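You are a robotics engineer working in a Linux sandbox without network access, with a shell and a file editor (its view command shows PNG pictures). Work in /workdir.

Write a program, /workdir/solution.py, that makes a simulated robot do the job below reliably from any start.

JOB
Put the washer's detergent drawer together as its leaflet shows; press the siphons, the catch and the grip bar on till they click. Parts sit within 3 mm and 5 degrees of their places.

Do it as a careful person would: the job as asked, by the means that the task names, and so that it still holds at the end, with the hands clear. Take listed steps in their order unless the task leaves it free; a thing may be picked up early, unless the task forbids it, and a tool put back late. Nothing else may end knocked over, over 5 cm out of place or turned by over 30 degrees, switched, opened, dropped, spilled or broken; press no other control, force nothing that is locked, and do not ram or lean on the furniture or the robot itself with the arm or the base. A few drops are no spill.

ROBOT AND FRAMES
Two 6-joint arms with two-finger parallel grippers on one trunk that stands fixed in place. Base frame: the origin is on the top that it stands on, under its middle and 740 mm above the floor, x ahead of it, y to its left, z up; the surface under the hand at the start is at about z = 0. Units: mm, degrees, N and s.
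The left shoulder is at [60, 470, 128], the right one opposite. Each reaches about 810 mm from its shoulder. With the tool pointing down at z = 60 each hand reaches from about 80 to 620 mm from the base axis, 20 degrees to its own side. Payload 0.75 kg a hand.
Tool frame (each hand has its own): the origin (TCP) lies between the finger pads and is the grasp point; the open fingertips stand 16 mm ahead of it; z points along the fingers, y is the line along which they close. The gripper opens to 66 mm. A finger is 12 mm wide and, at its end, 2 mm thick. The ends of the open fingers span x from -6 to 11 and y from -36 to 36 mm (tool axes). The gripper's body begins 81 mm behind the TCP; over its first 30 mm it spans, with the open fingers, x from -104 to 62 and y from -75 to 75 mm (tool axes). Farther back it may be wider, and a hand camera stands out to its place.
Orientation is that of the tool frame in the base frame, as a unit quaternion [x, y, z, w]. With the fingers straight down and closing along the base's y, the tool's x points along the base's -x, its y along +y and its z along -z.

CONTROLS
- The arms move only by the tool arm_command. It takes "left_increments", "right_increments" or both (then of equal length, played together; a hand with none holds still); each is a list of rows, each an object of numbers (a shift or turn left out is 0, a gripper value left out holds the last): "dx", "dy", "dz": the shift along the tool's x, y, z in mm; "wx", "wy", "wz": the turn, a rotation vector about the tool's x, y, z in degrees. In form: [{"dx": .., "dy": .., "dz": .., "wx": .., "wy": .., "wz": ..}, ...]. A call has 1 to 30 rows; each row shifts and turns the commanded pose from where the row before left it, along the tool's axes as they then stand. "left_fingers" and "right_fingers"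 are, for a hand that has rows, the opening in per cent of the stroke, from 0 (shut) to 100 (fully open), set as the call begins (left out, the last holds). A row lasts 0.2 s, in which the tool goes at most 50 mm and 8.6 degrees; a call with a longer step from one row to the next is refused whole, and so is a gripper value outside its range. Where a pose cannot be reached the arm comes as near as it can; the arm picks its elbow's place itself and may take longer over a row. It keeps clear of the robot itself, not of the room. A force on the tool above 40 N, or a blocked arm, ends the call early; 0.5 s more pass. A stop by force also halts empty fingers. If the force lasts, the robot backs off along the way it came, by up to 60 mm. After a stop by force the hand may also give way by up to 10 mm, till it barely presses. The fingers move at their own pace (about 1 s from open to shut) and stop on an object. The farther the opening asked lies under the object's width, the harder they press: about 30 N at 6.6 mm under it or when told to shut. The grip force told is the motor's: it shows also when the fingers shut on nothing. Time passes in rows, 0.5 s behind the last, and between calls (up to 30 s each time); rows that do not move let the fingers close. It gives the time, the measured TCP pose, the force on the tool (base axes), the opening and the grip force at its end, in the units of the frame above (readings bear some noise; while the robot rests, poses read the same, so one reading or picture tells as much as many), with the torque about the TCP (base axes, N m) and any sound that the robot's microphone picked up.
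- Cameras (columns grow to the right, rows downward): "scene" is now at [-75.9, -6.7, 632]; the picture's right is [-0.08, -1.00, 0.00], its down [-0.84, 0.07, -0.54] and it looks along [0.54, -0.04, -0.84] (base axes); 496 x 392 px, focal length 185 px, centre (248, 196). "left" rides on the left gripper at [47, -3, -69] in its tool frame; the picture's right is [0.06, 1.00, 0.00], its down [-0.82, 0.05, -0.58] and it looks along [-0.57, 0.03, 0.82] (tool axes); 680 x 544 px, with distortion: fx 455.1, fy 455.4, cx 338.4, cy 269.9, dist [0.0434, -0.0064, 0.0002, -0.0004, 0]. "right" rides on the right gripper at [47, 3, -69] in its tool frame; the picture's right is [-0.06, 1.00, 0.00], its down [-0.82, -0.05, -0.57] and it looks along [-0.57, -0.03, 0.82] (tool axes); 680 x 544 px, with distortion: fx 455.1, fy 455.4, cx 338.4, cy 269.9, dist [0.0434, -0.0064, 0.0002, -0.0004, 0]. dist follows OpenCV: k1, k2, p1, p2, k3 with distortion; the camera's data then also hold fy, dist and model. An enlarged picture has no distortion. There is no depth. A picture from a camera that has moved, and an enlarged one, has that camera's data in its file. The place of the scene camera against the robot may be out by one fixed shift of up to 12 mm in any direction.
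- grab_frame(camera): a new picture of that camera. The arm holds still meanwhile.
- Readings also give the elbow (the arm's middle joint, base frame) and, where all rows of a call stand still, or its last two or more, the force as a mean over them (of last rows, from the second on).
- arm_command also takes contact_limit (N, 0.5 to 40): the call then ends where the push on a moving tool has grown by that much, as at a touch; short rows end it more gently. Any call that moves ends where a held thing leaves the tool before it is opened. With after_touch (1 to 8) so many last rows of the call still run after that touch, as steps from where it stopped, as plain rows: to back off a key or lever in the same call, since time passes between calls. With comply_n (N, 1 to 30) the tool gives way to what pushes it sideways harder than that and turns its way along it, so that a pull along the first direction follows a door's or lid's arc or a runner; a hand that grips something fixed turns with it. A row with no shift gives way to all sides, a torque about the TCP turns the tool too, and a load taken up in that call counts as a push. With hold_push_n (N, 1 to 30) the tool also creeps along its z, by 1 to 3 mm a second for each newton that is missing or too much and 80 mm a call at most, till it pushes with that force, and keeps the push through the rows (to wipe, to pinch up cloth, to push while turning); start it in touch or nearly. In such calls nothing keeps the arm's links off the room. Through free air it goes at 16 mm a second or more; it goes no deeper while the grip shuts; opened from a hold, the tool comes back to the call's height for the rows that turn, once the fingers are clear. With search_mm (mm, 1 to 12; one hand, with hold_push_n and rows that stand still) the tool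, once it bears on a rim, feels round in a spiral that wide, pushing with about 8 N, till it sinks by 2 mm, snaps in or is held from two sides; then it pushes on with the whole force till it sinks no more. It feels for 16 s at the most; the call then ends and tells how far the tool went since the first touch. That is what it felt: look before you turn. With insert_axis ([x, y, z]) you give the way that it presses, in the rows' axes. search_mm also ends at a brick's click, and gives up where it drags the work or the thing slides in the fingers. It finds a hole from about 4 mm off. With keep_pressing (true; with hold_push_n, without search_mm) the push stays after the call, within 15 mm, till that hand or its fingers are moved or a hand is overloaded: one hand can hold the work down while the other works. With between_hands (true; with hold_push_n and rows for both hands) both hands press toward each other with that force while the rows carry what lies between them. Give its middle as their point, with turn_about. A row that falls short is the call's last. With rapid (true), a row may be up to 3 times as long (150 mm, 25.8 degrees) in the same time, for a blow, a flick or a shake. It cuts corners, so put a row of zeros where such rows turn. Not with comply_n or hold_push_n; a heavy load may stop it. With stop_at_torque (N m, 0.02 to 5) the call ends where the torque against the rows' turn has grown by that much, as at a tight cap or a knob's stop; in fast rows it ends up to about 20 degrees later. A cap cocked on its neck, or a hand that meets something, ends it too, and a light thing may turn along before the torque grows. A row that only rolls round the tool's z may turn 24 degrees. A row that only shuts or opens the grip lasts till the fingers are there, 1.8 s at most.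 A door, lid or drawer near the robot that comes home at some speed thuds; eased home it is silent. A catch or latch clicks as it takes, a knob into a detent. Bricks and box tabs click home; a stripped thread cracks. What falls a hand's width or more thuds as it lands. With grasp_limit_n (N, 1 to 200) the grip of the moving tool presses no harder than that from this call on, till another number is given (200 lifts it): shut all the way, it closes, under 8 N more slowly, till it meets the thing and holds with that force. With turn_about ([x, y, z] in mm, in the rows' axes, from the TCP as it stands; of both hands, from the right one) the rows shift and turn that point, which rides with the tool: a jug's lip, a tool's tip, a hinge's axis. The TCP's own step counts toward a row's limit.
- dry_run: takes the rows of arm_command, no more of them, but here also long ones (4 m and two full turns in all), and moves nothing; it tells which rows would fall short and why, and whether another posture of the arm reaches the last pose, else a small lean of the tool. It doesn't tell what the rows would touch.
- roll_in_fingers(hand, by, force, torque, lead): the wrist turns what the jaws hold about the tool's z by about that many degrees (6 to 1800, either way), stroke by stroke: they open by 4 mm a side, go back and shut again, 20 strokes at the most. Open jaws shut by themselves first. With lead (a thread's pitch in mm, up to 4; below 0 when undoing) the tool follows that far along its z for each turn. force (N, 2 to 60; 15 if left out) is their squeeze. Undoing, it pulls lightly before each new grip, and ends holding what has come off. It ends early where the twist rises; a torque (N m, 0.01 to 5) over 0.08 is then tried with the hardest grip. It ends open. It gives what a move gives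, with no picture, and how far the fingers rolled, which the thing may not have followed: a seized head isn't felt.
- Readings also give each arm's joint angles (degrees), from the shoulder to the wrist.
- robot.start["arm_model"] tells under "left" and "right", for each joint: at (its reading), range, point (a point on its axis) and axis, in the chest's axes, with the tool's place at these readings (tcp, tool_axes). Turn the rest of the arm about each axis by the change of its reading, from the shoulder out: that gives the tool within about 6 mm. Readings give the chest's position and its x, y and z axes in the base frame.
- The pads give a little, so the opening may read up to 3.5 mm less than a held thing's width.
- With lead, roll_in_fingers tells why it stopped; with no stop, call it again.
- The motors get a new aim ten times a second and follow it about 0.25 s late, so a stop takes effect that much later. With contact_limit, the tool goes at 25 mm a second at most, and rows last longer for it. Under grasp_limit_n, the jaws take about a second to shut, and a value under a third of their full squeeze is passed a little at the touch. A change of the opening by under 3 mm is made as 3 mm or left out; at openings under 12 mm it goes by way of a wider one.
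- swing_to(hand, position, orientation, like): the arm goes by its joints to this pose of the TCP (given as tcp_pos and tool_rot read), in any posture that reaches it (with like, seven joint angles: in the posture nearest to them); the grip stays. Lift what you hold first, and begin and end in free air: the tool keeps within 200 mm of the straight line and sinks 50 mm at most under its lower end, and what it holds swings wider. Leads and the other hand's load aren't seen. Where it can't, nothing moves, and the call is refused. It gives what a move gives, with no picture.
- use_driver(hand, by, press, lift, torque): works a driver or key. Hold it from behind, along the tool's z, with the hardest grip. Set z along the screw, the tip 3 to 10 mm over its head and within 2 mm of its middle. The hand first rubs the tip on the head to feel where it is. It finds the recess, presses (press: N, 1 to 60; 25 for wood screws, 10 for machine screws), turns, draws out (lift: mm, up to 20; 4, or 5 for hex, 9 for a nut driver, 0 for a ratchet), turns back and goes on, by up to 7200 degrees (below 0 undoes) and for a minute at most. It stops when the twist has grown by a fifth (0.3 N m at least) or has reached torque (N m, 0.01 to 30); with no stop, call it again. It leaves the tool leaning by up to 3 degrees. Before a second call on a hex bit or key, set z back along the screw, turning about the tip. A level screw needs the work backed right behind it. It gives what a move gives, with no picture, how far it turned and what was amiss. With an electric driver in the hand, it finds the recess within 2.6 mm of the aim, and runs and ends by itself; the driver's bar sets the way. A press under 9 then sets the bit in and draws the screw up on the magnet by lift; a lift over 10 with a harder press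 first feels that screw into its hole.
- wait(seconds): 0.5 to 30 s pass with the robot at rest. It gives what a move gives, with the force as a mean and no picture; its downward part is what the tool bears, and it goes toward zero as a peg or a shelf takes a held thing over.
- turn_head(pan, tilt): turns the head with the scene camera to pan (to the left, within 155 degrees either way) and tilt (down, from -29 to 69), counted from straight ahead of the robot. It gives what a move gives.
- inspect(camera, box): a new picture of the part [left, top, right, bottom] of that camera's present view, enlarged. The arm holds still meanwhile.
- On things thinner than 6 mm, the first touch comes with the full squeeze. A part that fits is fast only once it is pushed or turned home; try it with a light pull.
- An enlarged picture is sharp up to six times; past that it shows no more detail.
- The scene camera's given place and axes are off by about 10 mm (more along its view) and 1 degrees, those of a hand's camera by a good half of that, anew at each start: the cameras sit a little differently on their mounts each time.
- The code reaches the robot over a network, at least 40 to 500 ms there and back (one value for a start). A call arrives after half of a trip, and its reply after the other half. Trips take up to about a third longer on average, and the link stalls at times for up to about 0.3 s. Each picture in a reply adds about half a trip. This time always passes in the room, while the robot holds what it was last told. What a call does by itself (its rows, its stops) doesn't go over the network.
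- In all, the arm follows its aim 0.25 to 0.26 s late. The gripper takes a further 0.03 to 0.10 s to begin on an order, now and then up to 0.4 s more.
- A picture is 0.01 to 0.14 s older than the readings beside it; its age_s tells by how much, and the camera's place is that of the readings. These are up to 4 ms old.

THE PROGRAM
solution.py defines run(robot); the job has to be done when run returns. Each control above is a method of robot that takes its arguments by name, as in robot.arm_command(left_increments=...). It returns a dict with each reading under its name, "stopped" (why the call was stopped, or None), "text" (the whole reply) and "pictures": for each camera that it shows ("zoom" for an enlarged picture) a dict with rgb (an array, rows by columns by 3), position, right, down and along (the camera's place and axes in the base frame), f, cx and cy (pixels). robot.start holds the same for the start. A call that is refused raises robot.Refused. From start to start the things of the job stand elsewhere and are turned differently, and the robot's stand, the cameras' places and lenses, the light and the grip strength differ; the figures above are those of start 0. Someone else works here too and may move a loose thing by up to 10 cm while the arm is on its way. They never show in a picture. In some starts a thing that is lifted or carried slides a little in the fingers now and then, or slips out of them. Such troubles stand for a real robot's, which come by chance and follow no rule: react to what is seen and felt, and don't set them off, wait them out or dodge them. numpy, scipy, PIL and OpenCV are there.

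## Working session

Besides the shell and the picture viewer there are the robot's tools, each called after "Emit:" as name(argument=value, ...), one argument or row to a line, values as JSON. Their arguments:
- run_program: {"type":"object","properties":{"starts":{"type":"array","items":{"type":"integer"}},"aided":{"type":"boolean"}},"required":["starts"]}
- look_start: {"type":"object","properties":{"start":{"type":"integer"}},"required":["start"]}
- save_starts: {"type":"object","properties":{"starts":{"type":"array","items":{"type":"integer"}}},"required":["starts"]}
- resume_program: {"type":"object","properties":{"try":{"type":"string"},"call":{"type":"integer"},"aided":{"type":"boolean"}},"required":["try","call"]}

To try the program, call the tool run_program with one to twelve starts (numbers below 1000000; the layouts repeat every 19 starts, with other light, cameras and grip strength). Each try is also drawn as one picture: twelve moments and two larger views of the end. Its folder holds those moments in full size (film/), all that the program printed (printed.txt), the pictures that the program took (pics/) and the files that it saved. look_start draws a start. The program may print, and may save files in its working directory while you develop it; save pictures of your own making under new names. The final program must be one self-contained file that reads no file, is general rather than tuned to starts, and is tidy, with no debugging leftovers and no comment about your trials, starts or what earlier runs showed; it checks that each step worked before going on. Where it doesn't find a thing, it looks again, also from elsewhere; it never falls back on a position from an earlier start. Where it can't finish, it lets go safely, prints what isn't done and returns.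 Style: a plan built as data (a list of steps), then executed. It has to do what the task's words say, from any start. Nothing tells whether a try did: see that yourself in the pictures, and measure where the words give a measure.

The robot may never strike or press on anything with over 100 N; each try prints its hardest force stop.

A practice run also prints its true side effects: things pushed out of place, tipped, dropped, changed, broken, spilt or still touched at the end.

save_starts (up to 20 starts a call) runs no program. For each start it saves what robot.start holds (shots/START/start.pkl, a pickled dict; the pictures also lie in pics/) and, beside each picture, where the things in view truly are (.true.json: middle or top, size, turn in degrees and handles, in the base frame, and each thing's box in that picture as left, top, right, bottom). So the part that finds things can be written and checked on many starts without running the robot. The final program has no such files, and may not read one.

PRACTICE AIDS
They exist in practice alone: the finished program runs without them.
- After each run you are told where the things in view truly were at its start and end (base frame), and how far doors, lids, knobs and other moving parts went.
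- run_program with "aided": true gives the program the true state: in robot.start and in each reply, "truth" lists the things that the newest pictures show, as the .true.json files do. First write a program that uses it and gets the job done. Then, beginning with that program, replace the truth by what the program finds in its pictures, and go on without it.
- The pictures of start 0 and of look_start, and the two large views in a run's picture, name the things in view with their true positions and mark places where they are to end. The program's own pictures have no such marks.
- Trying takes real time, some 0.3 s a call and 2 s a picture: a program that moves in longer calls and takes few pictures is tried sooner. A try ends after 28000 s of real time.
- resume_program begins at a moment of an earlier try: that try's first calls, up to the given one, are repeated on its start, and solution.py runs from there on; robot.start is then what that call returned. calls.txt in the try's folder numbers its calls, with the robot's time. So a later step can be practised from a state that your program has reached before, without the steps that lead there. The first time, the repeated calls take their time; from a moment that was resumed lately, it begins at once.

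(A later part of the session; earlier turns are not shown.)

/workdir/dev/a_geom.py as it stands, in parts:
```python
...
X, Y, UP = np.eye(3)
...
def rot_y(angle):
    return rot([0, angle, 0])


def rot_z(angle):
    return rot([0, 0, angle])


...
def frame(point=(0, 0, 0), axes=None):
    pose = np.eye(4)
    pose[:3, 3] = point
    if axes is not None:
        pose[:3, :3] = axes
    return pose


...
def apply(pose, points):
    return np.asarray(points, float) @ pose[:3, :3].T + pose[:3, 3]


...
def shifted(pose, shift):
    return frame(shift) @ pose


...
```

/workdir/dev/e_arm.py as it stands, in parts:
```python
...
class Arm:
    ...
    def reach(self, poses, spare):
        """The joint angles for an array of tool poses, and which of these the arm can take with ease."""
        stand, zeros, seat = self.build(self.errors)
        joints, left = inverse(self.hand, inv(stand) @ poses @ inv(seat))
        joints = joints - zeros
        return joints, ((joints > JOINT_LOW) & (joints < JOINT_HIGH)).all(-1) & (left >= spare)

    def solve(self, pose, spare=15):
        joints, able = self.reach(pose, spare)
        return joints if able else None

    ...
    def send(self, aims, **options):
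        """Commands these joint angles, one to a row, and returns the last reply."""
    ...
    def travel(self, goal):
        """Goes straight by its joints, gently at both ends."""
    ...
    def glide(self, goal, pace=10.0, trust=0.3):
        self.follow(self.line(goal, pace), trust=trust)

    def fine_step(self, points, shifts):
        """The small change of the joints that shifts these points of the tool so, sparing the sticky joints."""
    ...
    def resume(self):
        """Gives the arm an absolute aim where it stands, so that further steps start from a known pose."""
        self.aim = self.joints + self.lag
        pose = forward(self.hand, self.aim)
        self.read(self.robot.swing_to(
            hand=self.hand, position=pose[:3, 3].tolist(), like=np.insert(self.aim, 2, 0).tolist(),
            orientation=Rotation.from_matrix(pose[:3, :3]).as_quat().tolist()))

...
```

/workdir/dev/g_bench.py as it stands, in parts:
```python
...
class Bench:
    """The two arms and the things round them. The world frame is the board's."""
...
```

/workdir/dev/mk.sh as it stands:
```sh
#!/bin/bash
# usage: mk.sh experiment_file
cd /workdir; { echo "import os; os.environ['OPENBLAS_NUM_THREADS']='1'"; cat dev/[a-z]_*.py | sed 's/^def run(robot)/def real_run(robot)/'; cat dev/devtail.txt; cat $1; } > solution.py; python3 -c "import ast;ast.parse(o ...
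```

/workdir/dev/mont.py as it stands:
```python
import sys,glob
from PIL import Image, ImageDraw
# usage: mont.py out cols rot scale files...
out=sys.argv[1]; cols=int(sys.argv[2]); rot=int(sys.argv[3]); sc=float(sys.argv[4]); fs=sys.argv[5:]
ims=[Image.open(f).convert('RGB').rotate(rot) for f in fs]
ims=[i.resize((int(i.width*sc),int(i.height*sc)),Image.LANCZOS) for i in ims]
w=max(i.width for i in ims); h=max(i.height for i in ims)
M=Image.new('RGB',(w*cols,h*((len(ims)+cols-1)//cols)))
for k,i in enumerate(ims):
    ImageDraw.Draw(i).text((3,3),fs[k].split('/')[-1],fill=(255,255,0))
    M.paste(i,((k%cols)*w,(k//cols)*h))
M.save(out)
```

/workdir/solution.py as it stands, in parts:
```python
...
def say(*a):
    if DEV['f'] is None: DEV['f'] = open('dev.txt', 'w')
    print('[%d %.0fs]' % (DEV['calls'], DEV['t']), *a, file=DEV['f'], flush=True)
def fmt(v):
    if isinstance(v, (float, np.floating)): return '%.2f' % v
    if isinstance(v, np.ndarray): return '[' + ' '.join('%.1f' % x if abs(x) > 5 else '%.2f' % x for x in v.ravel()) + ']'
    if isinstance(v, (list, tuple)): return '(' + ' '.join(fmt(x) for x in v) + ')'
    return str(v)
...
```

```bash
cd /workdir; grep -v "sight\|_fix\|watch" runs/024*/dev.txt | cut -c1-200
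```

```text
[41 0s] STEP long divider
[43 129s] v026_locate score=0.76 moved=[498.8 -502.1 -7.6 -0.30 3.57 -174.5] at=[361.2 -502.1 25.4] tilt=2.35
[45 137s] v028_locate score=0.19 moved=[2.73 -0.28 0.03 1.86 0.76 -1.18] at=[364.0 -502.4 25.4] tilt=4.32
[47 140s] v030_scan 
[49 145s] v032_scan 
[51 151s] v034_scan 
[53 157s] v036_scan 
[55 164s] v038_scan 
[57 168s] v040_scan 
[59 173s] v042_scan 
[61 178s] v044_scan 
[64 189s] v046_scan 
[67 200s] v048_scan 
[69 206s] v050_scan 
[71 212s] v052_locate score=0.83 moved=[0.28 1.65 0.47 -1.57 -0.68 -0.37] at=[-137.7 -0.24 32.7] tilt=0.13
[73 218s] v054_locate score=0.78 moved=[-0.36 -0.60 0.12 0.14 0.09 0.03] at=[-138.1 -0.84 32.8] tilt=0.07
[73 218s] plan part=long divider hand=left final=True leans=(29.94 30.00) width=3 joints=[47.2 34.7 76.1 27.8 50.4 -55.0]
[75 225s] v056_pregrasp score=0.91 n=179 moved=[0.30 0.65 0.10 -0.07 -0.48 0.09]
[80 236s] gripped gap=1.90 width=3 miss=[0.45 0.35 0.16 -0.05 -0.10 -0.11] after=[-0.88 -0.36 0.08 -0.19 -0.28 0.01]
[81 239s] lifted gap=1.90
[86 249s] v057_track score=0.84 moved=[-0.84 0.57 -0.98 0.21 -0.15 0.24]
[89 257s] v058_track score=0.83 moved=[0.93 0.68 -1.30 0.25 0.43 0.14]
[93 263s] v059_track score=0.87 moved=[0.01 0.97 0.90 0.52 -0.11 -0.11]
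[93 263s]   at miss=[-0.00 0.22 -49.9 -1.51 0.28 -52.1] pressed=0.30
[95 270s] v060_track score=0.87 moved=[-0.15 0.64 1.12 0.25 -0.06 -0.23]
[95 270s]   at miss=[3.55 -2.80 -45.6 1.84 -2.68 -51.0] pressed=-1.03
[97 278s] v061_track score=0.86 moved=[-0.02 0.18 0.50 0.04 -0.30 0.23]
[97 278s]   at miss=[1.04 -2.84 -41.1 0.69 -2.76 -46.9] pressed=-3.39
[99 285s] v062_track score=0.85 moved=[-0.01 0.33 0.22 0.08 -0.01 0.02]
[99 285s]   at miss=[1.10 -2.20 -38.7 1.01 -2.14 -44.2] pressed=-3.78
[101 293s] v063_track score=0.86 moved=[0.16 0.30 0.05 -0.05 -0.16 -0.01]
[101 293s]   at miss=[1.15 0.14 -36.7 0.83 0.22 -42.4] pressed=-3.34
[103 300s] v064_track score=0.83 moved=[0.05 0.26 0.08 0.15 -0.01 -0.12]
[103 300s]   at miss=[0.82 0.57 -34.4 0.21 0.64 -39.4] pressed=-3.56
[105 305s] v065_track score=0.90 moved=[0.01 0.47 -0.77 1.06 -0.09 -0.03]
[105 305s]   at miss=[0.47 0.42 -0.69 -0.07 0.49 -5.6] pressed=4.95
[111 315s] v066_check score=0.84 off=[-0.35 -2.07 3.16 0.24 -0.63 -0.07]
[111 315s] v067_check 
[112 321s] CHECKPOINT long_divider call 112 cpu 30
[112 321s] STEP liquid flap
[114 325s] v069_locate score=0.72 moved=[0.57 0.13 -0.36 0.11 0.14 0.19] at=[-69.4 310.1 39.6] tilt=0.18
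[116 332s] v071_locate score=0.70 moved=[-0.80 0.19 0.09 -0.06 0.09 -0.15] at=[-70.2 310.3 39.7] tilt=0.23
[116 332s] plan part=liquid flap hand=left final=True leans=(9.95 10.00) width=3 joints=[57.4 32.4 72.9 -7.7 71.2 -117.4]
[118 335s] v073_pregrasp score=0.90 n=87 moved=[0.08 -0.15 -0.26 -0.02 -0.06 0.04]
[122 346s] gripped gap=2.20 width=3 miss=[-0.11 -0.63 -1.34 0.30 -0.05 0.06] after=[1.04 -0.02 -0.84 0.29 -0.05 0.14]
[123 348s] lifted gap=2.20
[131 375s] v074_track score=0.76 moved=[-0.15 3.74 -4.70 0.14 -2.56 0.29]
[135 385s] v075_track score=0.77 moved=[0.03 0.16 -0.33 -0.35 0.06 0.34]
[141 393s] v076_track score=0.84 moved=[0.25 -0.38 0.60 0.07 0.09 -0.11]
[141 393s]   at miss=[1.64 1.96 -50.0 1.63 2.09 -49.8] pressed=-0.26
[143 401s] v077_track score=0.86 moved=[0.08 -0.25 0.29 0.07 0.01 -0.06]
[143 401s]   at miss=[1.28 -0.64 -47.1 1.29 -0.83 -46.6] pressed=-1.09
[145 408s] v078_track score=0.85 moved=[-0.03 -0.40 0.51 -0.20 -0.00 -0.00]
[145 408s]   at miss=[0.69 2.43 -43.7 0.71 2.07 -43.4] pressed=-2.39
[147 416s] v079_track score=0.83 moved=[-0.13 -0.03 0.90 -0.23 0.02 0.23]
[147 416s]   at miss=[1.46 4.37 -42.8 1.50 3.66 -42.5] pressed=-1.69
[149 423s] v080_track score=0.85 moved=[-0.05 -0.03 0.37 0.11 0.04 -0.00]
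[149 423s]   at miss=[1.94 5.5 -39.2 2.00 4.33 -38.6] pressed=-3.31
[151 428s] v081_track score=0.76 moved=[0.19 0.68 0.35 0.67 0.38 0.06]
[151 428s]   at miss=[1.93 5.9 -2.96 1.95 5.3 -2.77] pressed=3.53
[157 438s] v082_check score=0.80 off=[-1.87 -6.3 2.75 0.29 -0.13 0.19]
[157 438s] v083_check 
[159 449s] CHECKPOINT liquid_flap call 159 cpu 35
[159 449s] STEP short divider
[161 452s] v085_locate score=0.75 moved=[0.06 0.02 -0.07 0.14 0.10 0.11] at=[-129.9 310.0 39.9] tilt=0.17
[163 460s] v087_locate score=0.73 moved=[-0.22 0.16 0.18 0.01 -0.03 -0.01] at=[-130.2 310.2 40.1] tilt=0.16
[163 460s] plan part=short divider hand=left final=True leans=(39.86 40.01) width=3 joints=[70.3 41.1 66.3 -40.9 64.9 -92.3]
[165 465s] v089_pregrasp score=0.85 n=133 moved=[0.10 -0.21 -0.11 -0.03 -0.08 -0.02]
[170 477s] gripped gap=2.00 width=3 miss=[-0.01 -0.90 -0.07 0.05 -0.31 -0.20] after=[0.05 -0.44 0.44 0.06 0.11 -0.03]
[171 480s] lifted gap=2.00
[180 515s] v090_track score=0.88 moved=[3.29 2.33 0.06 0.36 -0.33 -1.08]
[182 518s] v091_track score=0.83 moved=[-1.07 2.30 -1.34 -0.72 0.01 0.89]
[188 526s] v092_track score=0.83 moved=[0.37 -0.69 -0.16 -0.05 -0.48 -0.23]
[188 526s]   at miss=[0.84 -0.40 -46.8 0.84 -0.47 -46.9] pressed=-2.56
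[190 534s] v093_track score=0.82 moved=[0.32 -0.33 0.51 0.14 0.02 -0.08]
[190 534s]   at miss=[-0.21 -1.53 -43.8 -0.23 -0.96 -43.7] pressed=-3.71
[192 541s] v094_track score=0.83 moved=[0.12 0.16 0.89 0.12 0.02 -0.04]
[192 541s]   at miss=[-0.95 0.48 -40.1 -0.96 0.72 -40.1] pressed=-5.77
[194 546s] v095_track score=0.70 moved=[0.46 0.15 0.23 0.16 -0.19 0.01]
[194 546s]   at miss=[-2.42 -0.85 -1.14 -2.43 -0.33 -1.87] pressed=2.20
[200 556s] v096_check score=0.26 off=[2.19 -1.22 2.21 0.73 -1.20 -0.26]
[200 556s] v097_check 
[203 569s] CHECKPOINT short_divider call 203 cpu 41
[203 569s] STEP softener cup
[205 574s] v099_locate score=0.86 moved=[-0.84 -0.21 0.73 -0.02 -0.42 -0.25] at=[-47.0 -392.2 39.4] tilt=0.77
[207 580s] v101_locate score=0.85 moved=[0.34 0.04 -0.42 -0.17 0.38 0.18] at=[-46.6 -392.1 39.0] tilt=0.36
[207 580s] plan part=softener cup hand=right final=True leans=(39.64 40.00) width=3 joints=[65.5 49.1 51.3 -36.9 64.6 -97.2]
[210 590s] v103_pregrasp score=0.81 n=392 moved=[0.59 -0.24 0.30 -0.06 -0.02 0.13]
[215 601s] gripped gap=2.10 width=3 miss=[-0.33 0.13 -0.76 -0.07 -0.00 -0.09] after=[-0.20 0.23 -0.65 -0.07 -0.00 -0.09]
[216 604s] lifted gap=2.10
[222 623s] v104_track score=0.92 moved=[3.27 3.85 -2.99 0.71 -4.03 0.31]
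[226 632s] v105_track score=0.61 moved=[-0.15 -2.77 4.45 -0.27 0.09 0.33]
[229 637s] v106_track score=0.81 moved=[0.14 -0.71 0.77 -0.10 -0.30 0.16]
[229 637s]   at miss=[0.47 0.27 -47.8 -0.01 0.59 -48.6] pressed=-2.33
[231 644s] v107_track score=0.80 moved=[-0.08 0.03 1.11 -0.10 -0.06 0.13]
[231 644s]   at miss=[-0.12 1.58 -45.7 -0.03 1.51 -46.6] pressed=-2.81
[233 652s] v108_track score=0.80 moved=[-0.06 -0.34 0.99 -0.31 -0.12 0.09]
[233 652s]   at miss=[0.33 0.78 -43.0 -0.34 1.22 -44.3] pressed=-3.70
[235 656s] v109_track score=0.73 moved=[-0.42 0.51 2.24 2.27 0.02 0.99]
[235 656s]   at miss=[-0.12 0.12 -15.5 -1.49 1.00 -13.0] pressed=-2.60
[237 664s] v110_track score=0.73 moved=[0.01 0.15 1.13 0.34 0.01 -0.01]
[237 664s]   at miss=[-1.61 -0.24 -17.0 -1.80 -0.22 -12.9] pressed=-0.85
[239 671s] v111_track score=0.74 moved=[-0.23 0.36 1.12 0.37 0.13 0.34]
[239 671s]   at miss=[-1.52 -1.22 -17.7 -2.21 -0.89 -13.1] pressed=0.90
[241 679s] v112_track score=0.74 moved=[0.20 0.03 1.16 0.48 0.06 -0.23]
[241 679s]   at miss=[-0.97 -0.71 -18.2 -0.81 -0.98 -13.2] pressed=2.45
[241 679s] retry 
[243 683s] v113_track score=0.60 moved=[0.59 -1.23 -1.51 -1.34 0.13 -1.36]
[243 683s]   at miss=[-2.38 4.08 -53.5 0.11 2.28 -51.4] pressed=-6.09
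[249 693s] v114_track score=0.74 moved=[0.27 -0.33 -0.29 -1.68 -0.46 -0.07]
[249 693s]   at miss=[-0.44 2.35 -42.4 0.04 1.99 -44.5] pressed=-5.86
[251 700s] v115_track score=0.73 moved=[0.01 -0.18 0.43 -0.23 0.13 0.15]
[251 700s]   at miss=[-0.05 1.51 -41.8 -0.00 1.45 -44.0] pressed=-4.39
[253 708s] v116_track score=0.73 moved=[-0.01 0.15 0.21 -0.04 0.18 0.02]
[253 708s]   at miss=[-0.13 2.32 -35.4 -0.05 2.22 -38.0] pressed=-8.10
[255 711s] v117_track score=0.72 moved=[-0.18 0.42 0.81 0.84 0.14 0.09]
[255 711s]   at miss=[-0.76 0.48 -19.2 -0.43 0.24 -17.8] pressed=2.67
[257 719s] v118_track score=0.73 moved=[0.19 0.31 0.33 0.01 -0.35 -0.08]
[257 719s]   at miss=[-0.04 0.43 -19.6 -0.07 0.43 -17.8] pressed=3.22
[259 726s] v119_track score=0.73 moved=[0.24 -0.14 0.00 -0.38 -0.14 -0.23]
[259 726s]   at miss=[-0.20 0.26 -19.9 -0.18 0.24 -18.3] pressed=4.11
[261 734s] v120_track score=0.74 moved=[-0.07 -0.14 -0.05 -0.06 0.01 0.13]
[261 734s]   at miss=[-0.67 0.81 -20.0 -0.31 0.55 -18.7] pressed=5.00
[261 734s] retry 
[263 738s] v121_track score=0.73 moved=[-0.41 -0.42 -0.32 -0.50 0.16 0.01]
[263 738s]   at miss=[-0.24 3.96 -50.3 0.09 3.73 -50.8] pressed=-7.27
[267 743s] v122_track score=0.79 moved=[-0.00 0.01 -0.17 -0.12 -0.10 0.09]
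[267 743s]   at miss=[-0.00 1.40 -46.3 0.02 1.39 -46.3] pressed=-3.04
[269 751s] v123_track score=0.76 moved=[0.22 0.19 0.70 -0.02 -0.36 -0.02]
[269 751s]   at miss=[-0.18 2.56 -42.0 -0.29 2.64 -41.9] pressed=-5.36
[271 754s] v124_track score=0.74 moved=[-0.04 -0.06 0.43 0.90 0.22 0.05]
[271 754s]   at miss=[-0.79 0.08 -20.2 -0.23 -0.34 -18.0] pressed=3.22
[273 762s] v125_track score=0.72 moved=[-0.11 0.25 0.85 0.97 -0.09 0.20]
[273 762s]   at miss=[-0.11 -0.19 -20.1 -0.14 -0.23 -17.1] pressed=2.56
[275 770s] v126_track score=0.72 moved=[0.07 0.29 0.18 0.43 -0.28 0.17]
[275 770s]   at miss=[-0.39 -1.48 -20.5 -0.42 -1.57 -16.5] pressed=3.05
[277 777s] v127_track score=0.72 moved=[-0.01 0.18 0.37 0.26 -0.08 0.07]
[277 777s]   at miss=[-0.46 -0.84 -20.8 -0.41 -0.98 -16.7] pressed=3.47
[277 777s] retry 
[279 781s] v128_track score=0.75 moved=[-0.10 -0.91 -1.60 -2.30 0.02 -0.53]
[279 781s]   at miss=[-1.13 3.89 -51.8 -0.08 3.16 -51.7] pressed=-6.23
[285 789s] v129_track score=0.77 moved=[0.31 -0.23 -0.28 -0.30 -0.16 0.01]
[285 789s]   at miss=[-0.21 0.61 -45.1 -0.44 0.76 -44.7] pressed=-4.62
[287 797s] v130_track score=0.68 moved=[-0.02 0.05 0.02 0.04 -0.10 -0.00]
[287 797s]   at miss=[2.28 0.27 -43.8 1.23 1.00 -43.3] pressed=-3.42
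[289 800s] v131_track score=0.75 moved=[0.05 0.11 0.17 0.12 0.14 -0.05]
[289 800s]   at miss=[1.30 -1.26 -20.5 1.14 -1.16 -19.8] pressed=4.66
[291 808s] v132_track score=0.73 moved=[-0.06 0.53 0.99 1.13 -0.25 0.31]
[291 808s]   at miss=[0.02 -0.16 -20.4 0.19 -0.30 -18.5] pressed=3.66
[293 816s] v133_track score=0.73 moved=[0.01 0.22 0.63 0.77 -0.44 0.24]
[293 816s]   at miss=[-0.55 -0.95 -20.9 -0.65 -0.96 -17.2] pressed=2.92
[295 823s] v134_track score=0.73 moved=[-0.14 0.03 0.34 0.71 -0.14 0.24]
[295 823s]   at miss=[-0.07 0.01 -21.0 -0.37 0.10 -16.6] pressed=3.04
[295 823s] retry 
[297 827s] v135_track score=0.79 moved=[0.03 -0.87 -2.06 -2.53 0.11 -0.74]
[297 827s]   at miss=[0.99 2.30 -55.5 1.59 1.88 -55.1] pressed=-2.58
[297 827s] Traceback (most recent call last):
  File "solution.py", line 1968, in run
    try: dev_run(robot)
         ~~~~~~~^^^^^^^
  File "solution.py", line 1991, in dev_run
    for step in PLAN: do_step(b, step)
                      ~~~~~~~^^^^^^^^^
  File "solution.py", line 1973, in do_step
    f = Fitting(b, step, fetch(b, step)); f.insert(); arm = f.arm
                                          ~~~~~~~~^^
  File "solution.py", line 1845, in insert
    raise Setback(f"the {self.part.name} doesn't go in")
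<run_path>.Setback: the softener cup doesn't go in
```

```bash
cd /workdir; ls runs | tail -3; head -8 runs/024_start0/dev.txt | cut -c1-200; R=runs/024_start0; python3 dev/mont.py /tmp/m.png 3 0 0.75 $R/v026*.jpg $R/v066*.jpg $R/v067*.jpg $R/v082*.jpg $R/v083*.jpg $R/v091*.jpg $R/v096*.jpg $R/v097*.jpg $R/v112*.jpg; grep "watch\|sight" $R/dev.txt | head -40 | cut -c1-150
```

```text
022_start7
023_start0
024_start0
[41 0s] STEP long divider
[43 129s] v025_fix score=0.68 off=[-0.12 0.09 1.08 0.16 0.03 -0.04]
[43 129s] v026_locate score=0.76 moved=[498.8 -502.1 -7.6 -0.30 3.57 -174.5] at=[361.2 -502.1 25.4] tilt=2.35
[45 137s] v027_fix score=0.00 off=[0.00 -0.00 -0.00 0.00 0.00 0.00]
[45 137s] v028_locate score=0.19 moved=[2.73 -0.28 0.03 1.86 0.76 -1.18] at=[364.0 -502.4 25.4] tilt=4.32
[47 140s] v029_fix score=0.82 off=[0.61 0.34 0.49 0.02 0.03 0.01]
[47 140s] v030_scan 
[49 145s] v031_fix score=0.89 off=[0.11 0.20 0.15 0.01 0.02 0.02]
[86 249s] sight score=0.79 off=[0.12 0.23 -0.35 0.02 0.12 0.14]
[89 257s] sight score=0.79 off=[-0.30 0.08 -1.22 -0.21 -0.05 0.05]
[93 263s] watch score=0.71 body=[-0.30 0.95 0.00 -0.00 0.00 0.11]
[95 270s] watch score=0.51 body=[0.43 -0.88 0.00 0.00 -0.00 0.06]
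[97 278s] watch score=0.53 body=[0.43 -0.13 -0.00 0.00 -0.00 -0.06]
[99 285s] watch score=0.54 body=[0.28 -0.40 -0.00 0.00 -0.00 0.01]
[101 293s] watch score=0.59 body=[1.25 1.37 -0.00 0.00 -0.00 0.04]
[103 300s] watch score=0.57 body=[0.14 0.26 0.00 0.00 -0.00 0.14]
[105 305s] watch score=0.51 body=[-0.11 0.35 0.00 -0.00 -0.00 0.01]
[110 315s] watch score=0.51 body=[-0.14 0.40 0.00 0.00 -0.00 0.13]
[111 315s] sight score=0.74 off=[0.36 3.70 0.22 0.11 0.00 0.27]
[131 375s] sight score=0.66 off=[-0.07 4.21 -0.39 -0.11 -0.11 0.25]
[135 385s] sight score=0.87 off=[-0.61 3.73 -0.28 -0.12 0.10 0.36]
[141 393s] watch score=0.82 body=[1.11 1.23 0.00 0.00 -0.00 -0.18]
[143 401s] watch score=0.79 body=[0.41 0.51 0.00 0.00 -0.00 -0.08]
[145 408s] watch score=0.74 body=[0.63 1.05 0.00 0.00 -0.00 -0.08]
[147 416s] watch score=0.76 body=[0.32 2.22 -0.00 0.00 0.00 -0.29]
[149 423s] watch score=0.77 body=[1.00 1.68 -0.00 0.00 0.00 -0.36]
[151 428s] watch score=0.77 body=[0.31 2.90 -0.00 0.00 0.00 -0.46]
[156 438s] watch score=0.78 body=[0.72 1.41 0.00 0.00 -0.00 -0.09]
[157 438s] sight score=0.57 off=[5.3 3.93 0.86 0.12 -0.13 -0.43]
[180 515s] sight score=0.48 off=[4.92 2.35 0.23 0.49 -0.39 -0.82]
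[182 518s] sight score=0.54 off=[4.48 4.09 0.16 -0.12 -0.72 -0.30]
[188 526s] watch score=0.55 body=[-0.12 -0.82 -0.00 0.00 0.00 -0.09]
[190 534s] watch score=0.52 body=[-0.27 0.42 0.00 -0.00 0.00 0.17]
[192 541s] watch score=0.52 body=[-0.84 0.83 -0.00 0.00 0.00 -0.10]
[194 546s] watch score=0.39 body=[-0.37 0.24 0.00 0.00 0.00 0.12]
[199 556s] watch score=0.36 body=[-0.62 0.70 -0.00 0.00 0.00 0.81]
[200 556s] sight score=0.46 off=[3.69 1.61 -0.09 -0.03 -0.05 0.68]
[222 623s] sight score=0.34 off=[2.13 2.18 -2.38 0.54 -0.03 0.34]
[226 632s] sight score=0.39 off=[2.23 -1.04 -0.32 0.20 0.03 0.76]
[229 637s] watch score=0.36 body=[-0.07 -0.63 0.00 0.00 0.00 -0.13]
[231 644s] watch score=0.29 body=[-0.18 -0.29 -0.00 -0.00 -0.00 -0.06]
[233 652s] watch score=0.35 body=[-0.20 -0.55 -0.00 -0.00 -0.00 -0.06]
[235 656s] watch score=0.35 body=[-0.11 -0.42 -0.00 -0.00 -0.00 0.07]
[237 664s] watch score=0.37 body=[-0.12 -0.68 0.00 0.00 0.00 -0.01]
[239 671s] watch score=0.35 body=[-0.15 -0.63 0.00 -0.00 0.00 -0.02]
[241 679s] watch score=0.38 body=[-0.10 -0.22 0.00 -0.00 0.00 -0.06]
[243 683s] watch score=0.30 body=[-0.10 0.17 0.00 -0.00 0.00 0.00]
[249 693s] watch score=0.30 body=[-0.10 -0.41 0.00 0.00 0.00 -0.03]
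```

View /tmp/m.png

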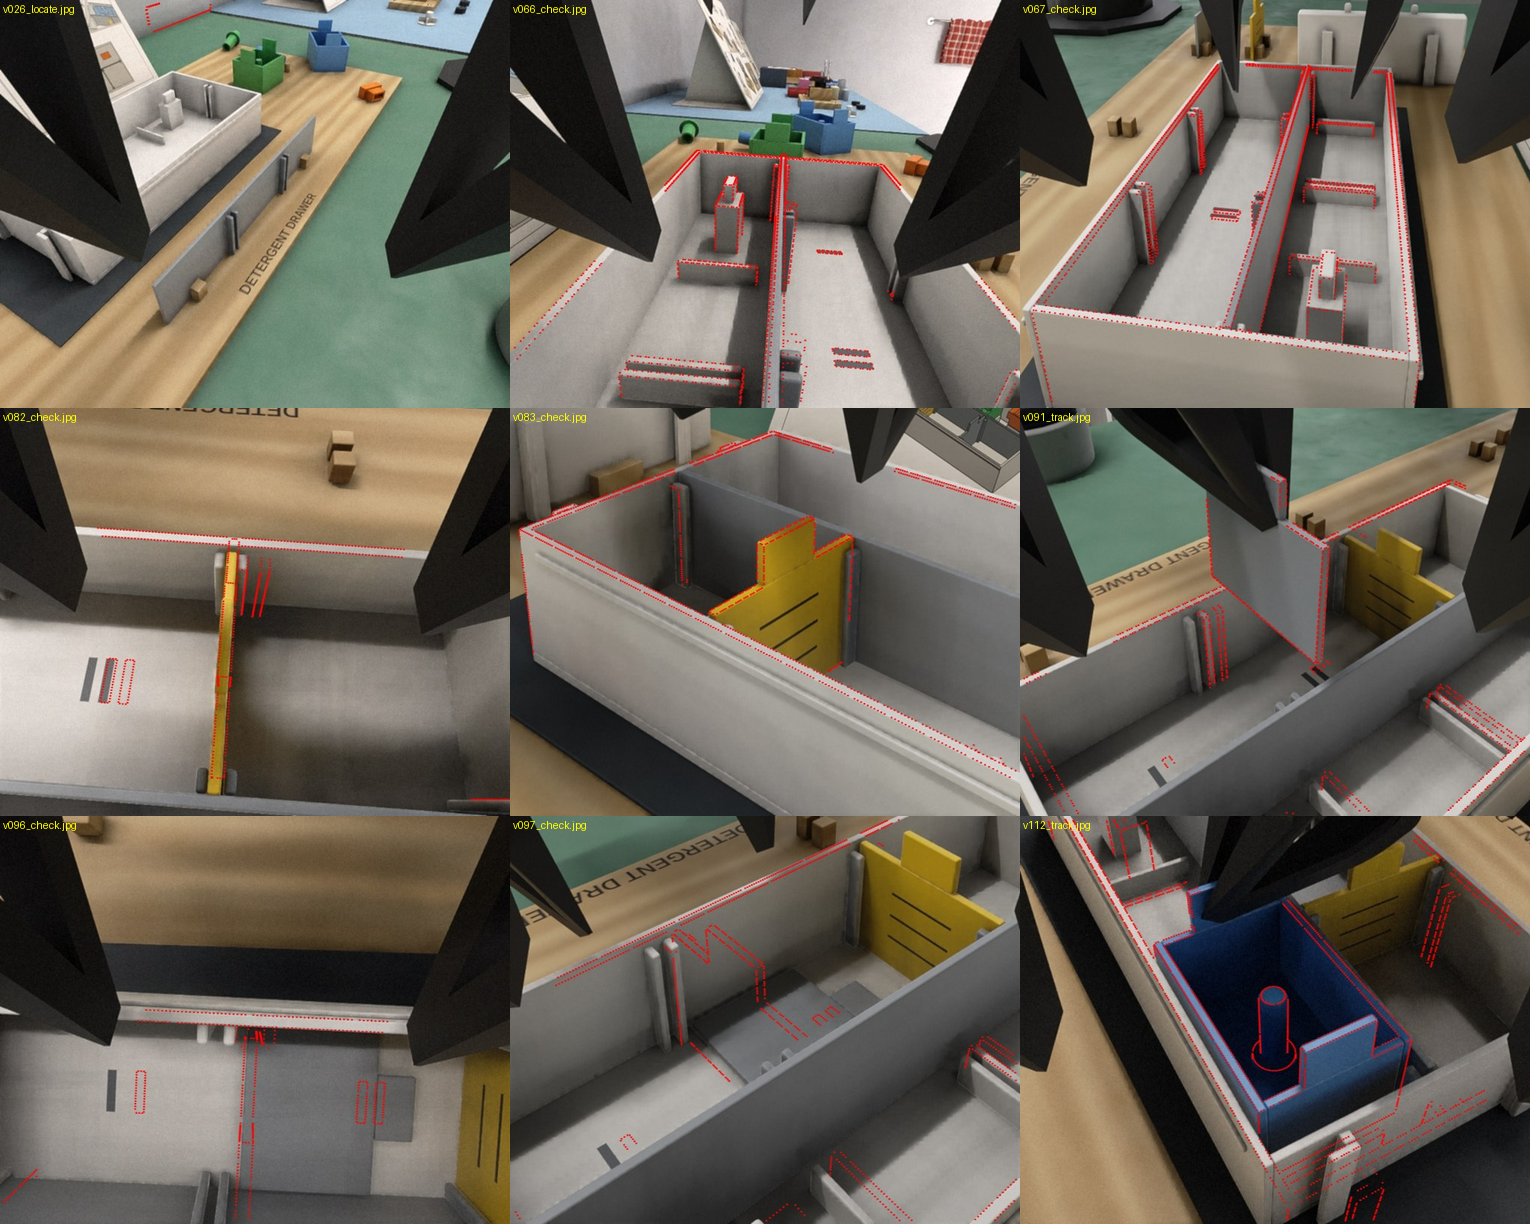

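```bash
cd /workdir; ls runs/024_start0/pics | head -80 | tr '\n' ' '; python3 - <<'E'
import json,glob
for f in sorted(glob.glob('/workdir/runs/024_start0/pics/*.json'))[14:34]:
    c=json.load(open(f)); print(f.split('/')[-1],[round(x,2) for x in c['position']],[round(x,4) for x in c['along']],round(c['f'],1),round(c['cx'],1),round(c['cy'],1))
E
```

```text
062_zoom.json 062_zoom.png 065_zoom.json 065_zoom.png 067_zoom.json 067_zoom.png 070_zoom.json 070_zoom.png 072_zoom.json 072_zoom.png 075_zoom.json 075_zoom.png 077_zoom.json 077_zoom.png 080_zoom.json 080_zoom.png 082_zoom.json 082_zoom.png 085_zoom.json 085_zoom.png 089_zoom.json 089_zoom.png 093_zoom.json 093_zoom.png 095_zoom.json 095_zoom.png 098_zoom.json 098_zoom.png 100_zoom.json 100_zoom.png 103_zoom.json 103_zoom.png 115_zoom.json 115_zoom.png 119_zoom.json 119_zoom.png 123_zoom.json 123_zoom.png 126_zoom.json 126_zoom.png 128_zoom.json 128_zoom.png 131_zoom.json 131_zoom.png 133_zoom.json 133_zoom.png 135_zoom.json 135_zoom.png 138_zoom.json 138_zoom.png 143_zoom.json 143_zoom.png 144_zoom.json 144_zoom.png 148_zoom.json 148_zoom.png 150_zoom.json 150_zoom.png 152_zoom.json 152_zoom.png 167_zoom.json 167_zoom.png 172_zoom.json 172_zoom.png 178_zoom.json 178_zoom.png 180_zoom.json 180_zoom.png 183_zoom.json 183_zoom.png 185_zoom.json 185_zoom.png 187_zoom.json 187_zoom.png 189_zoom.json 189_zoom.png 195_zoom.json 195_zoom.png 196_zoom.json 196_zoom.png 100_zoom.json [364.8, 201.7, 240.3] [-0.3741, -0.6396, -0.6716] 463.0 338.1 270.6
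103_zoom.json [251.9, 106.8, 142.3] [0.0395, -0.9028, -0.4281] 463.0 338.1 270.6
115_zoom.json [242.4, -114.0, 308.8] [0.5248, 0.4336, -0.7325] 720.5 392.7 323.0
119_zoom.json [428.0, -252.7, 209.1] [-0.0757, 0.9401, -0.3322] 607.9 341.5 355.8
123_zoom.json [428.0, -252.8, 208.4] [-0.0755, 0.94, -0.3324] 629.6 342.9 369.0
126_zoom.json [428.2, -253.1, 207.6] [-0.0757, 0.94, -0.3328] 634.5 341.6 371.2
128_zoom.json [428.3, -252.8, 207.1] [-0.0758, 0.9399, -0.333] 637.1 342.9 372.9
131_zoom.json [428.4, -253.0, 206.4] [-0.0762, 0.9398, -0.3331] 640.9 343.6 375.7
133_zoom.json [428.5, -252.9, 206.0] [-0.0764, 0.9398, -0.3332] 644.9 344.4 377.0
135_zoom.json [428.6, -252.8, 205.7] [-0.0766, 0.9396, -0.3335] 655.5 347.2 383.7
138_zoom.json [428.6, -252.8, 205.5] [-0.0768, 0.9396, -0.3336] 725.5 348.9 425.7
143_zoom.json [428.7, -253.1, 204.9] [-0.0773, 0.9396, -0.3334] 723.8 348.1 424.5
144_zoom.json [395.7, 108.1, 132.1] [0.0289, -0.9105, -0.4124] 463.0 338.1 270.6
148_zoom.json [223.8, 272.5, 201.0] [0.4931, 0.2094, -0.8444] 463.0 338.1 270.6
150_zoom.json [376.1, 222.9, 197.1] [-0.3157, 0.4695, -0.8246] 463.0 338.1 270.6
152_zoom.json [325.6, 290.9, 203.8] [-0.0837, 0.426, -0.9009] 463.0 338.1 270.6
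167_zoom.json [389.5, -157.9, 252.9] [-0.0814, 0.857, -0.509] 1097.8 327.6 357.2
172_zoom.json [169.2, -96.0, 201.7] [0.7315, 0.5704, -0.3735] 937.6 342.6 356.9
178_zoom.json [168.8, -95.7, 201.1] [0.7308, 0.5709, -0.3743] 997.4 345.0 374.3
180_zoom.json [168.8, -95.4, 200.9] [0.7307, 0.5706, -0.3748] 1016.7 345.0 376.3
```

```bash
cd /workdir; cat > /tmp/x3.txt <<'E'
def wig(a, points, shifts, drop, radius, ff, rows=28):
    start, tool = a.aim, a.tool()
    down = a.reach(shifted(tool, -drop * UP), 0)[0] - a.reach(tool, 0)[0]
    aside, ax, ay = (a.fine_step(points, s) for s in (shifts, X, Y))
    path = []
    for row in range(1, rows + 1):
        size, angle = radius * min(1, row / 3, (rows - row) / ff), row * np.pi / 4
        path.append(start + down * row / rows + aside * min(1, row / 3) + size * (np.cos(angle) * ax + np.sin(angle) * ay))
    a.send(path + path[-1:] * 2)
    return ax, ay
def dev_run(robot):
    b = Bench(robot); rng = np.random.default_rng(int(abs(robot.start['left_tcp_pos'][1] * 10)))
    for a in b.arms:
        a.resume()
        a.travel(np.where(np.arange(6) == 0, a.joints, a.home)); a.travel(a.home)
    a = b.arms[1]; pts = np.array([[0, 0, 50.], [30, 0, 50], [-30, 0, 50]])
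    for trial in range(6):
        radius = (1.5, 3, 0)[trial % 3]
        goal = frame([rng.uniform(350, 420), rng.uniform(-90, 10), 170], rot_z(rng.uniform(0, 90)) @ rot_y(-rng.uniform(25, 45)) @ rot_y(180))
        if a.solve(shifted(goal, [0, 0, 35]), 25) is None: goal = shifted(goal, [-30, -50, 0])
        a.travel(a.solve(shifted(goal, [-60, -120, 60]), 0)); a.travel(a.solve(shifted(goal, [0, 0, 25]), 0)); a.glide(shifted(goal, [0, 0, 8])); a.glide(goal, 2)
        o = []
        for k in range(7):
            m = (apply(goal, pts) - apply(a.tool(), pts)); o.append(fmt(m[0]))
            ax, ay = wig(a, pts, 0.7 * m * [1, 1, 0], 2.5, radius, 10); goal = shifted(goal, -2.5 * UP)
        say(trial, 'r', radius, 'J3 %.0f' % a.joints[2], ' '.join(o))
        o = []
        for ph in range(4):
            st = a.aim if ph == 0 else st; p0 = apply(a.tool(), pts)[0] if ph == 0 else p0
            a.send([st + radius * (np.cos(t) * ax + np.sin(t) * ay) for t in (ph * np.pi / 2 - np.pi / 4, ph * np.pi / 2)]); o.append(fmt(apply(a.tool(), pts)[0] - p0))
        say('    amp', ' '.join(o), 'ax', ax, 'ay', ay)
E
dev/mk.sh /tmp/x3.txt
```

```text
(no output)
```

Emit:
run_program(
  starts=[0,1],
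)

```text
start 0: the program ran to its end; ended at 388 s after 96 calls; force stops 0; side effects: none; picture: runs/025_start0/film.png
truly, at the start (base frame, mm): long divider middle [251.0, 0.0, 33.0], turned -90.0 degrees; short divider middle [259.0, 310.0, 40.0], turned -90.0 degrees; liquid flap middle [319.0, 310.0, 40.0], turned -90.0 degrees; softener cup middle [343.0, -392.0, 39.0], turned -58.0 degrees; bleach cup middle [400.0, -258.0, 39.0], turned -94.0 degrees; front panel middle [449.0, 239.0, 46.0], turned -90.0 degrees; softener siphon middle [427.0, -345.0, 22.0], turned -104.0 degrees; bleach siphon middle [529.0, -379.0, 22.0], turned 24.0 degrees; release catch middle [233.0, -298.0, 18.0], turned 58.0 degrees; grip bar middle [419.0, 287.0, 17.0], turned -104.0 degrees; drawer body middle [389.0, 3.0, 37.0], turned -90.0 degrees; detergent drawer board middle [379.0, 10.0, 12.0], turned -90.0 degrees; detergent drawer leaflet middle [649.0, 10.0, 133.0], turned -90.0 degrees
truly, at the end (base frame, mm): long divider middle [251.0, 0.0, 33.0], turned -90.0 degrees; short divider middle [259.0, 310.0, 40.0], turned -90.0 degrees; liquid flap middle [319.0, 310.0, 40.0], turned -90.0 degrees; softener cup middle [343.0, -392.0, 39.0], turned -58.0 degrees; bleach cup middle [400.0, -258.0, 39.0], turned -94.0 degrees; front panel middle [449.0, 239.0, 46.0], turned -90.0 degrees; release catch middle [233.0, -298.0, 18.0], turned 58.0 degrees; grip bar middle [419.0, 287.0, 17.0], turned -104.0 degrees; drawer body middle [389.0, 3.0, 37.0], turned -90.0 degrees; detergent drawer board middle [379.0, 10.0, 12.0], turned -90.0 degrees; detergent drawer leaflet middle [649.0, 10.0, 133.0], turned -90.0 degrees

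start 1: the program ran to its end; ended at 388 s after 96 calls; force stops 0; side effects: none; picture: runs/025_start1/film.png
truly, at the start (base frame, mm): long divider middle [251.0, 0.0, 33.0], turned -90.0 degrees; short divider middle [259.0, 310.0, 40.0], turned -90.0 degrees; liquid flap middle [319.0, 310.0, 40.0], turned -90.0 degrees; softener cup middle [555.0, -363.0, 38.0], turned -173.0 degrees; bleach cup middle [384.0, -230.0, 39.0], turned -90.0 degrees; front panel middle [411.0, 398.0, 46.0], turned 93.0 degrees; softener siphon middle [437.0, -467.0, 13.0], turned 87.0 degrees; bleach siphon middle [461.0, -405.0, 16.0], turned -38.0 degrees; release catch middle [323.0, -272.0, 18.0], turned 178.0 degrees; grip bar middle [555.0, 291.0, 15.0], turned -104.0 degrees; drawer body middle [389.0, 4.0, 37.0], turned -90.0 degrees; detergent drawer board middle [379.0, 10.0, 12.0], turned -90.0 degrees; detergent drawer leaflet middle [649.0, 10.0, 133.0], turned -90.0 degrees
truly, at the end (base frame, mm): long divider middle [251.0, 0.0, 33.0], turned -90.0 degrees; short divider middle [259.0, 310.0, 40.0], turned -90.0 degrees; liquid flap middle [319.0, 310.0, 40.0], turned -90.0 degrees; softener cup middle [555.0, -363.0, 38.0], turned -173.0 degrees; bleach cup middle [384.0, -230.0, 39.0], turned -90.0 degrees; front panel middle [411.0, 398.0, 46.0], turned 93.0 degrees; release catch middle [323.0, -272.0, 18.0], turned 178.0 degrees; grip bar middle [555.0, 291.0, 15.0], turned -104.0 degrees; drawer body middle [389.0, 4.0, 37.0], turned -90.0 degrees; detergent drawer board middle [379.0, 10.0, 12.0], turned -90.0 degrees; detergent drawer leaflet middle [649.0, 10.0, 133.0], turned -90.0 degrees
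```

```bash
cd /workdir; cat runs/025*/dev.txt | cut -c1-230
```

```text
[17 72s] 0 r 1.5 J3 91 [-1.00 0.17 0.75] [0.83 0.12 4.11] [-0.13 -0.30 4.38] [-0.08 0.24 3.45] [1.48 -0.02 3.28] [0.21 0.32 3.40] [0.47 -0.45 1.96]
[21 77s]     amp [0.48 -0.29 -0.20] [0.54 -0.39 -0.32] [-1.25 0.04 -0.91] [-1.11 -0.45 -1.13] ax [-0.1   0.    0.04  0.03 -0.2  -0.1 ] ay [ 0.05  0.01  0.05  0.03 -0.26  0.03]
[32 134s] 1 r 3 J3 88 [0.39 0.68 0.46] [0.25 0.96 2.06] [-1.01 -0.18 1.22] [-1.15 0.00 1.45] [1.02 1.22 3.59] [-0.09 0.70 1.83] [-1.07 0.08 2.09]
[36 139s]     amp [3.25 -0.19 -0.48] [0.17 2.46 -0.81] [-3.01 0.32 -2.09] [-1.31 -2.00 -2.14] ax [-0.05  0.    0.03 -0.04 -0.19 -0.03] ay [ 0.11  0.    0.04 -0.06 -0.25  0.13]
[47 196s] 2 r 0 J3 76 [-0.58 0.58 1.03] [-0.49 -0.46 3.21] [-0.88 -0.40 3.11] [-1.04 -0.34 3.99] [-1.72 0.56 5.4] [-1.72 -0.34 4.92] [-1.80 -0.86 3.28]
[51 201s]     amp [0.00 0.00 0.00] [0.10 0.00 -0.20] [0.12 -0.02 -0.45] [0.12 -0.12 -0.85] ax [-0.12  0.    0.02  0.06 -0.18 -0.13] ay [ 0.    0.    0.03  0.07 -0.25 -0.02]
[62 259s] 3 r 1.5 J3 94 [-1.95 -1.89 -1.00] [-0.16 0.64 2.98] [-0.31 -0.76 2.42] [0.94 -1.17 2.93] [-0.15 0.49 2.17] [0.75 0.19 2.67] [-0.25 0.69 1.97]
[66 264s]     amp [0.60 -0.56 -0.11] [0.76 1.65 -0.39] [0.46 1.21 -0.99] [-0.25 -2.22 -1.70] ax [-0.15  0.    0.01  0.02 -0.2  -0.11] ay [-0.01  0.    0.    0.03 -0.24 -0.02]
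[77 321s] 4 r 3 J3 90 [-0.09 0.01 1.77] [-1.31 -0.47 3.37] [0.41 0.85 4.62] [0.85 0.65 4.74] [-1.00 0.64 3.38] [0.65 1.02 4.07] [-0.26 -1.10 3.04]
[81 326s]     amp [1.29 -0.45 -0.39] [-0.33 0.82 -0.66] [-3.35 -0.84 -2.91] [-1.91 -3.24 -3.67] ax [-0.1   0.01  0.05  0.04 -0.24 -0.1 ] ay [ 0.05  0.01  0.07  0.02 -0.29  0.02]
[92 383s] 5 r 0 J3 108 [-0.40 -0.75 -1.69] [0.58 0.47 1.07] [0.36 0.91 2.22] [-0.07 0.83 4.26] [0.13 0.52 4.49] [1.17 -0.36 5.3] [0.07 0.63 6.8]
[96 388s]     amp [-0.09 -0.16 -0.37] [-0.26 -0.38 -0.92] [-0.36 -0.48 -1.32] [-0.56 -0.39 -1.59] ax [-0.14  0.01  0.06  0.08 -0.27 -0.17] ay [-0.    0.01  0.07  0.09 -0.35 -0.06]
[17 73s] 0 r 1.5 J3 82 [-1.78 -0.50 1.81] [0.54 -0.12 3.39] [-1.40 0.06 3.37] [1.13 1.23 4.21] [0.40 -0.52 3.46] [-0.87 0.02 2.20] [1.34 1.10 4.06]
[21 78s]     amp [0.12 -0.22 -0.35] [0.93 1.24 0.36] [-0.09 1.37 -0.77] [-2.30 -0.43 -2.94] ax [-0.1   0.01  0.05  0.06 -0.23 -0.12] ay [ 0.03  0.01  0.06  0.05 -0.28  0.  ]
[32 135s] 1 r 3 J3 89 [-2.00 -0.92 -1.37] [0.06 -0.06 1.65] [0.67 0.17 1.03] [-0.23 0.34 1.75] [1.25 -0.92 0.81] [-0.17 0.38 1.01] [0.51 0.70 2.82]
[36 140s]     amp [2.76 -0.55 -0.58] [1.88 1.28 -0.49] [-2.73 1.08 -0.99] [-0.94 -2.57 -1.53] ax [-0.03  0.    0.01 -0.05 -0.2  -0.  ] ay [ 0.14  0.    0.02 -0.06 -0.24  0.13]
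[47 197s] 2 r 0 J3 97 [-0.34 -0.91 -1.39] [0.41 0.54 1.17] [-0.55 0.74 2.47] [-1.33 0.35 3.37] [1.01 -0.48 5.2] [-0.40 -0.02 6.7] [-0.13 0.20 6.8]
[51 202s]     amp [-0.24 -0.13 -0.53] [-0.63 -0.39 -0.89] [-0.61 -0.45 -1.25] [-0.73 -0.49 -1.69] ax [-0.01  0.    0.   -0.02 -0.22  0.01] ay [ 0.16  0.    0.01 -0.02 -0.27  0.12]
[62 258s] 3 r 1.5 J3 97 [-1.23 -1.19 -2.03] [2.25 0.63 0.73] [-1.10 1.26 -0.68] [0.62 -0.50 -2.13] [1.58 -0.86 -3.07] [0.05 1.38 -2.82] [0.72 -0.05 -3.90]
[66 263s]     amp [1.27 0.08 0.72] [0.85 0.57 0.43] [-2.13 0.20 -0.57] [-1.28 -0.38 -0.67] ax [-0.01  0.01  0.03 -0.08 -0.24  0.04] ay [ 0.17  0.01  0.05 -0.14 -0.38  0.21]
[77 320s] 4 r 3 J3 89 [0.23 0.18 1.88] [0.50 1.42 5.6] [0.69 0.53 5.1] [0.42 0.17 6.1] [-0.24 -0.06 5.9] [0.33 1.72 5.9] [-1.62 -0.64 4.92]
[81 325s]     amp [1.60 0.37 0.34] [-0.56 2.69 0.21] [-4.24 0.68 -0.53] [-2.28 -1.56 -0.89] ax [-0.05  0.    0.02 -0.04 -0.18 -0.02] ay [ 0.12  0.    0.03 -0.06 -0.25  0.13]
[92 383s] 5 r 0 J3 91 [0.26 0.65 0.55] [-0.62 -0.07 3.66] [-0.66 0.13 5.2] [-0.23 0.98 6.4] [-0.10 -0.16 8.8] [0.18 0.33 9.8] [0.19 0.25 10.2]
[96 388s]     amp [0.09 -0.18 -0.25] [-0.01 -0.28 -0.35] [-0.10 -0.36 -0.72] [-0.22 -0.28 -1.04] ax [-0.15  0.    0.01  0.05 -0.22 -0.13] ay [-0.04  0.    0.02  0.07 -0.31 -0.07]
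```

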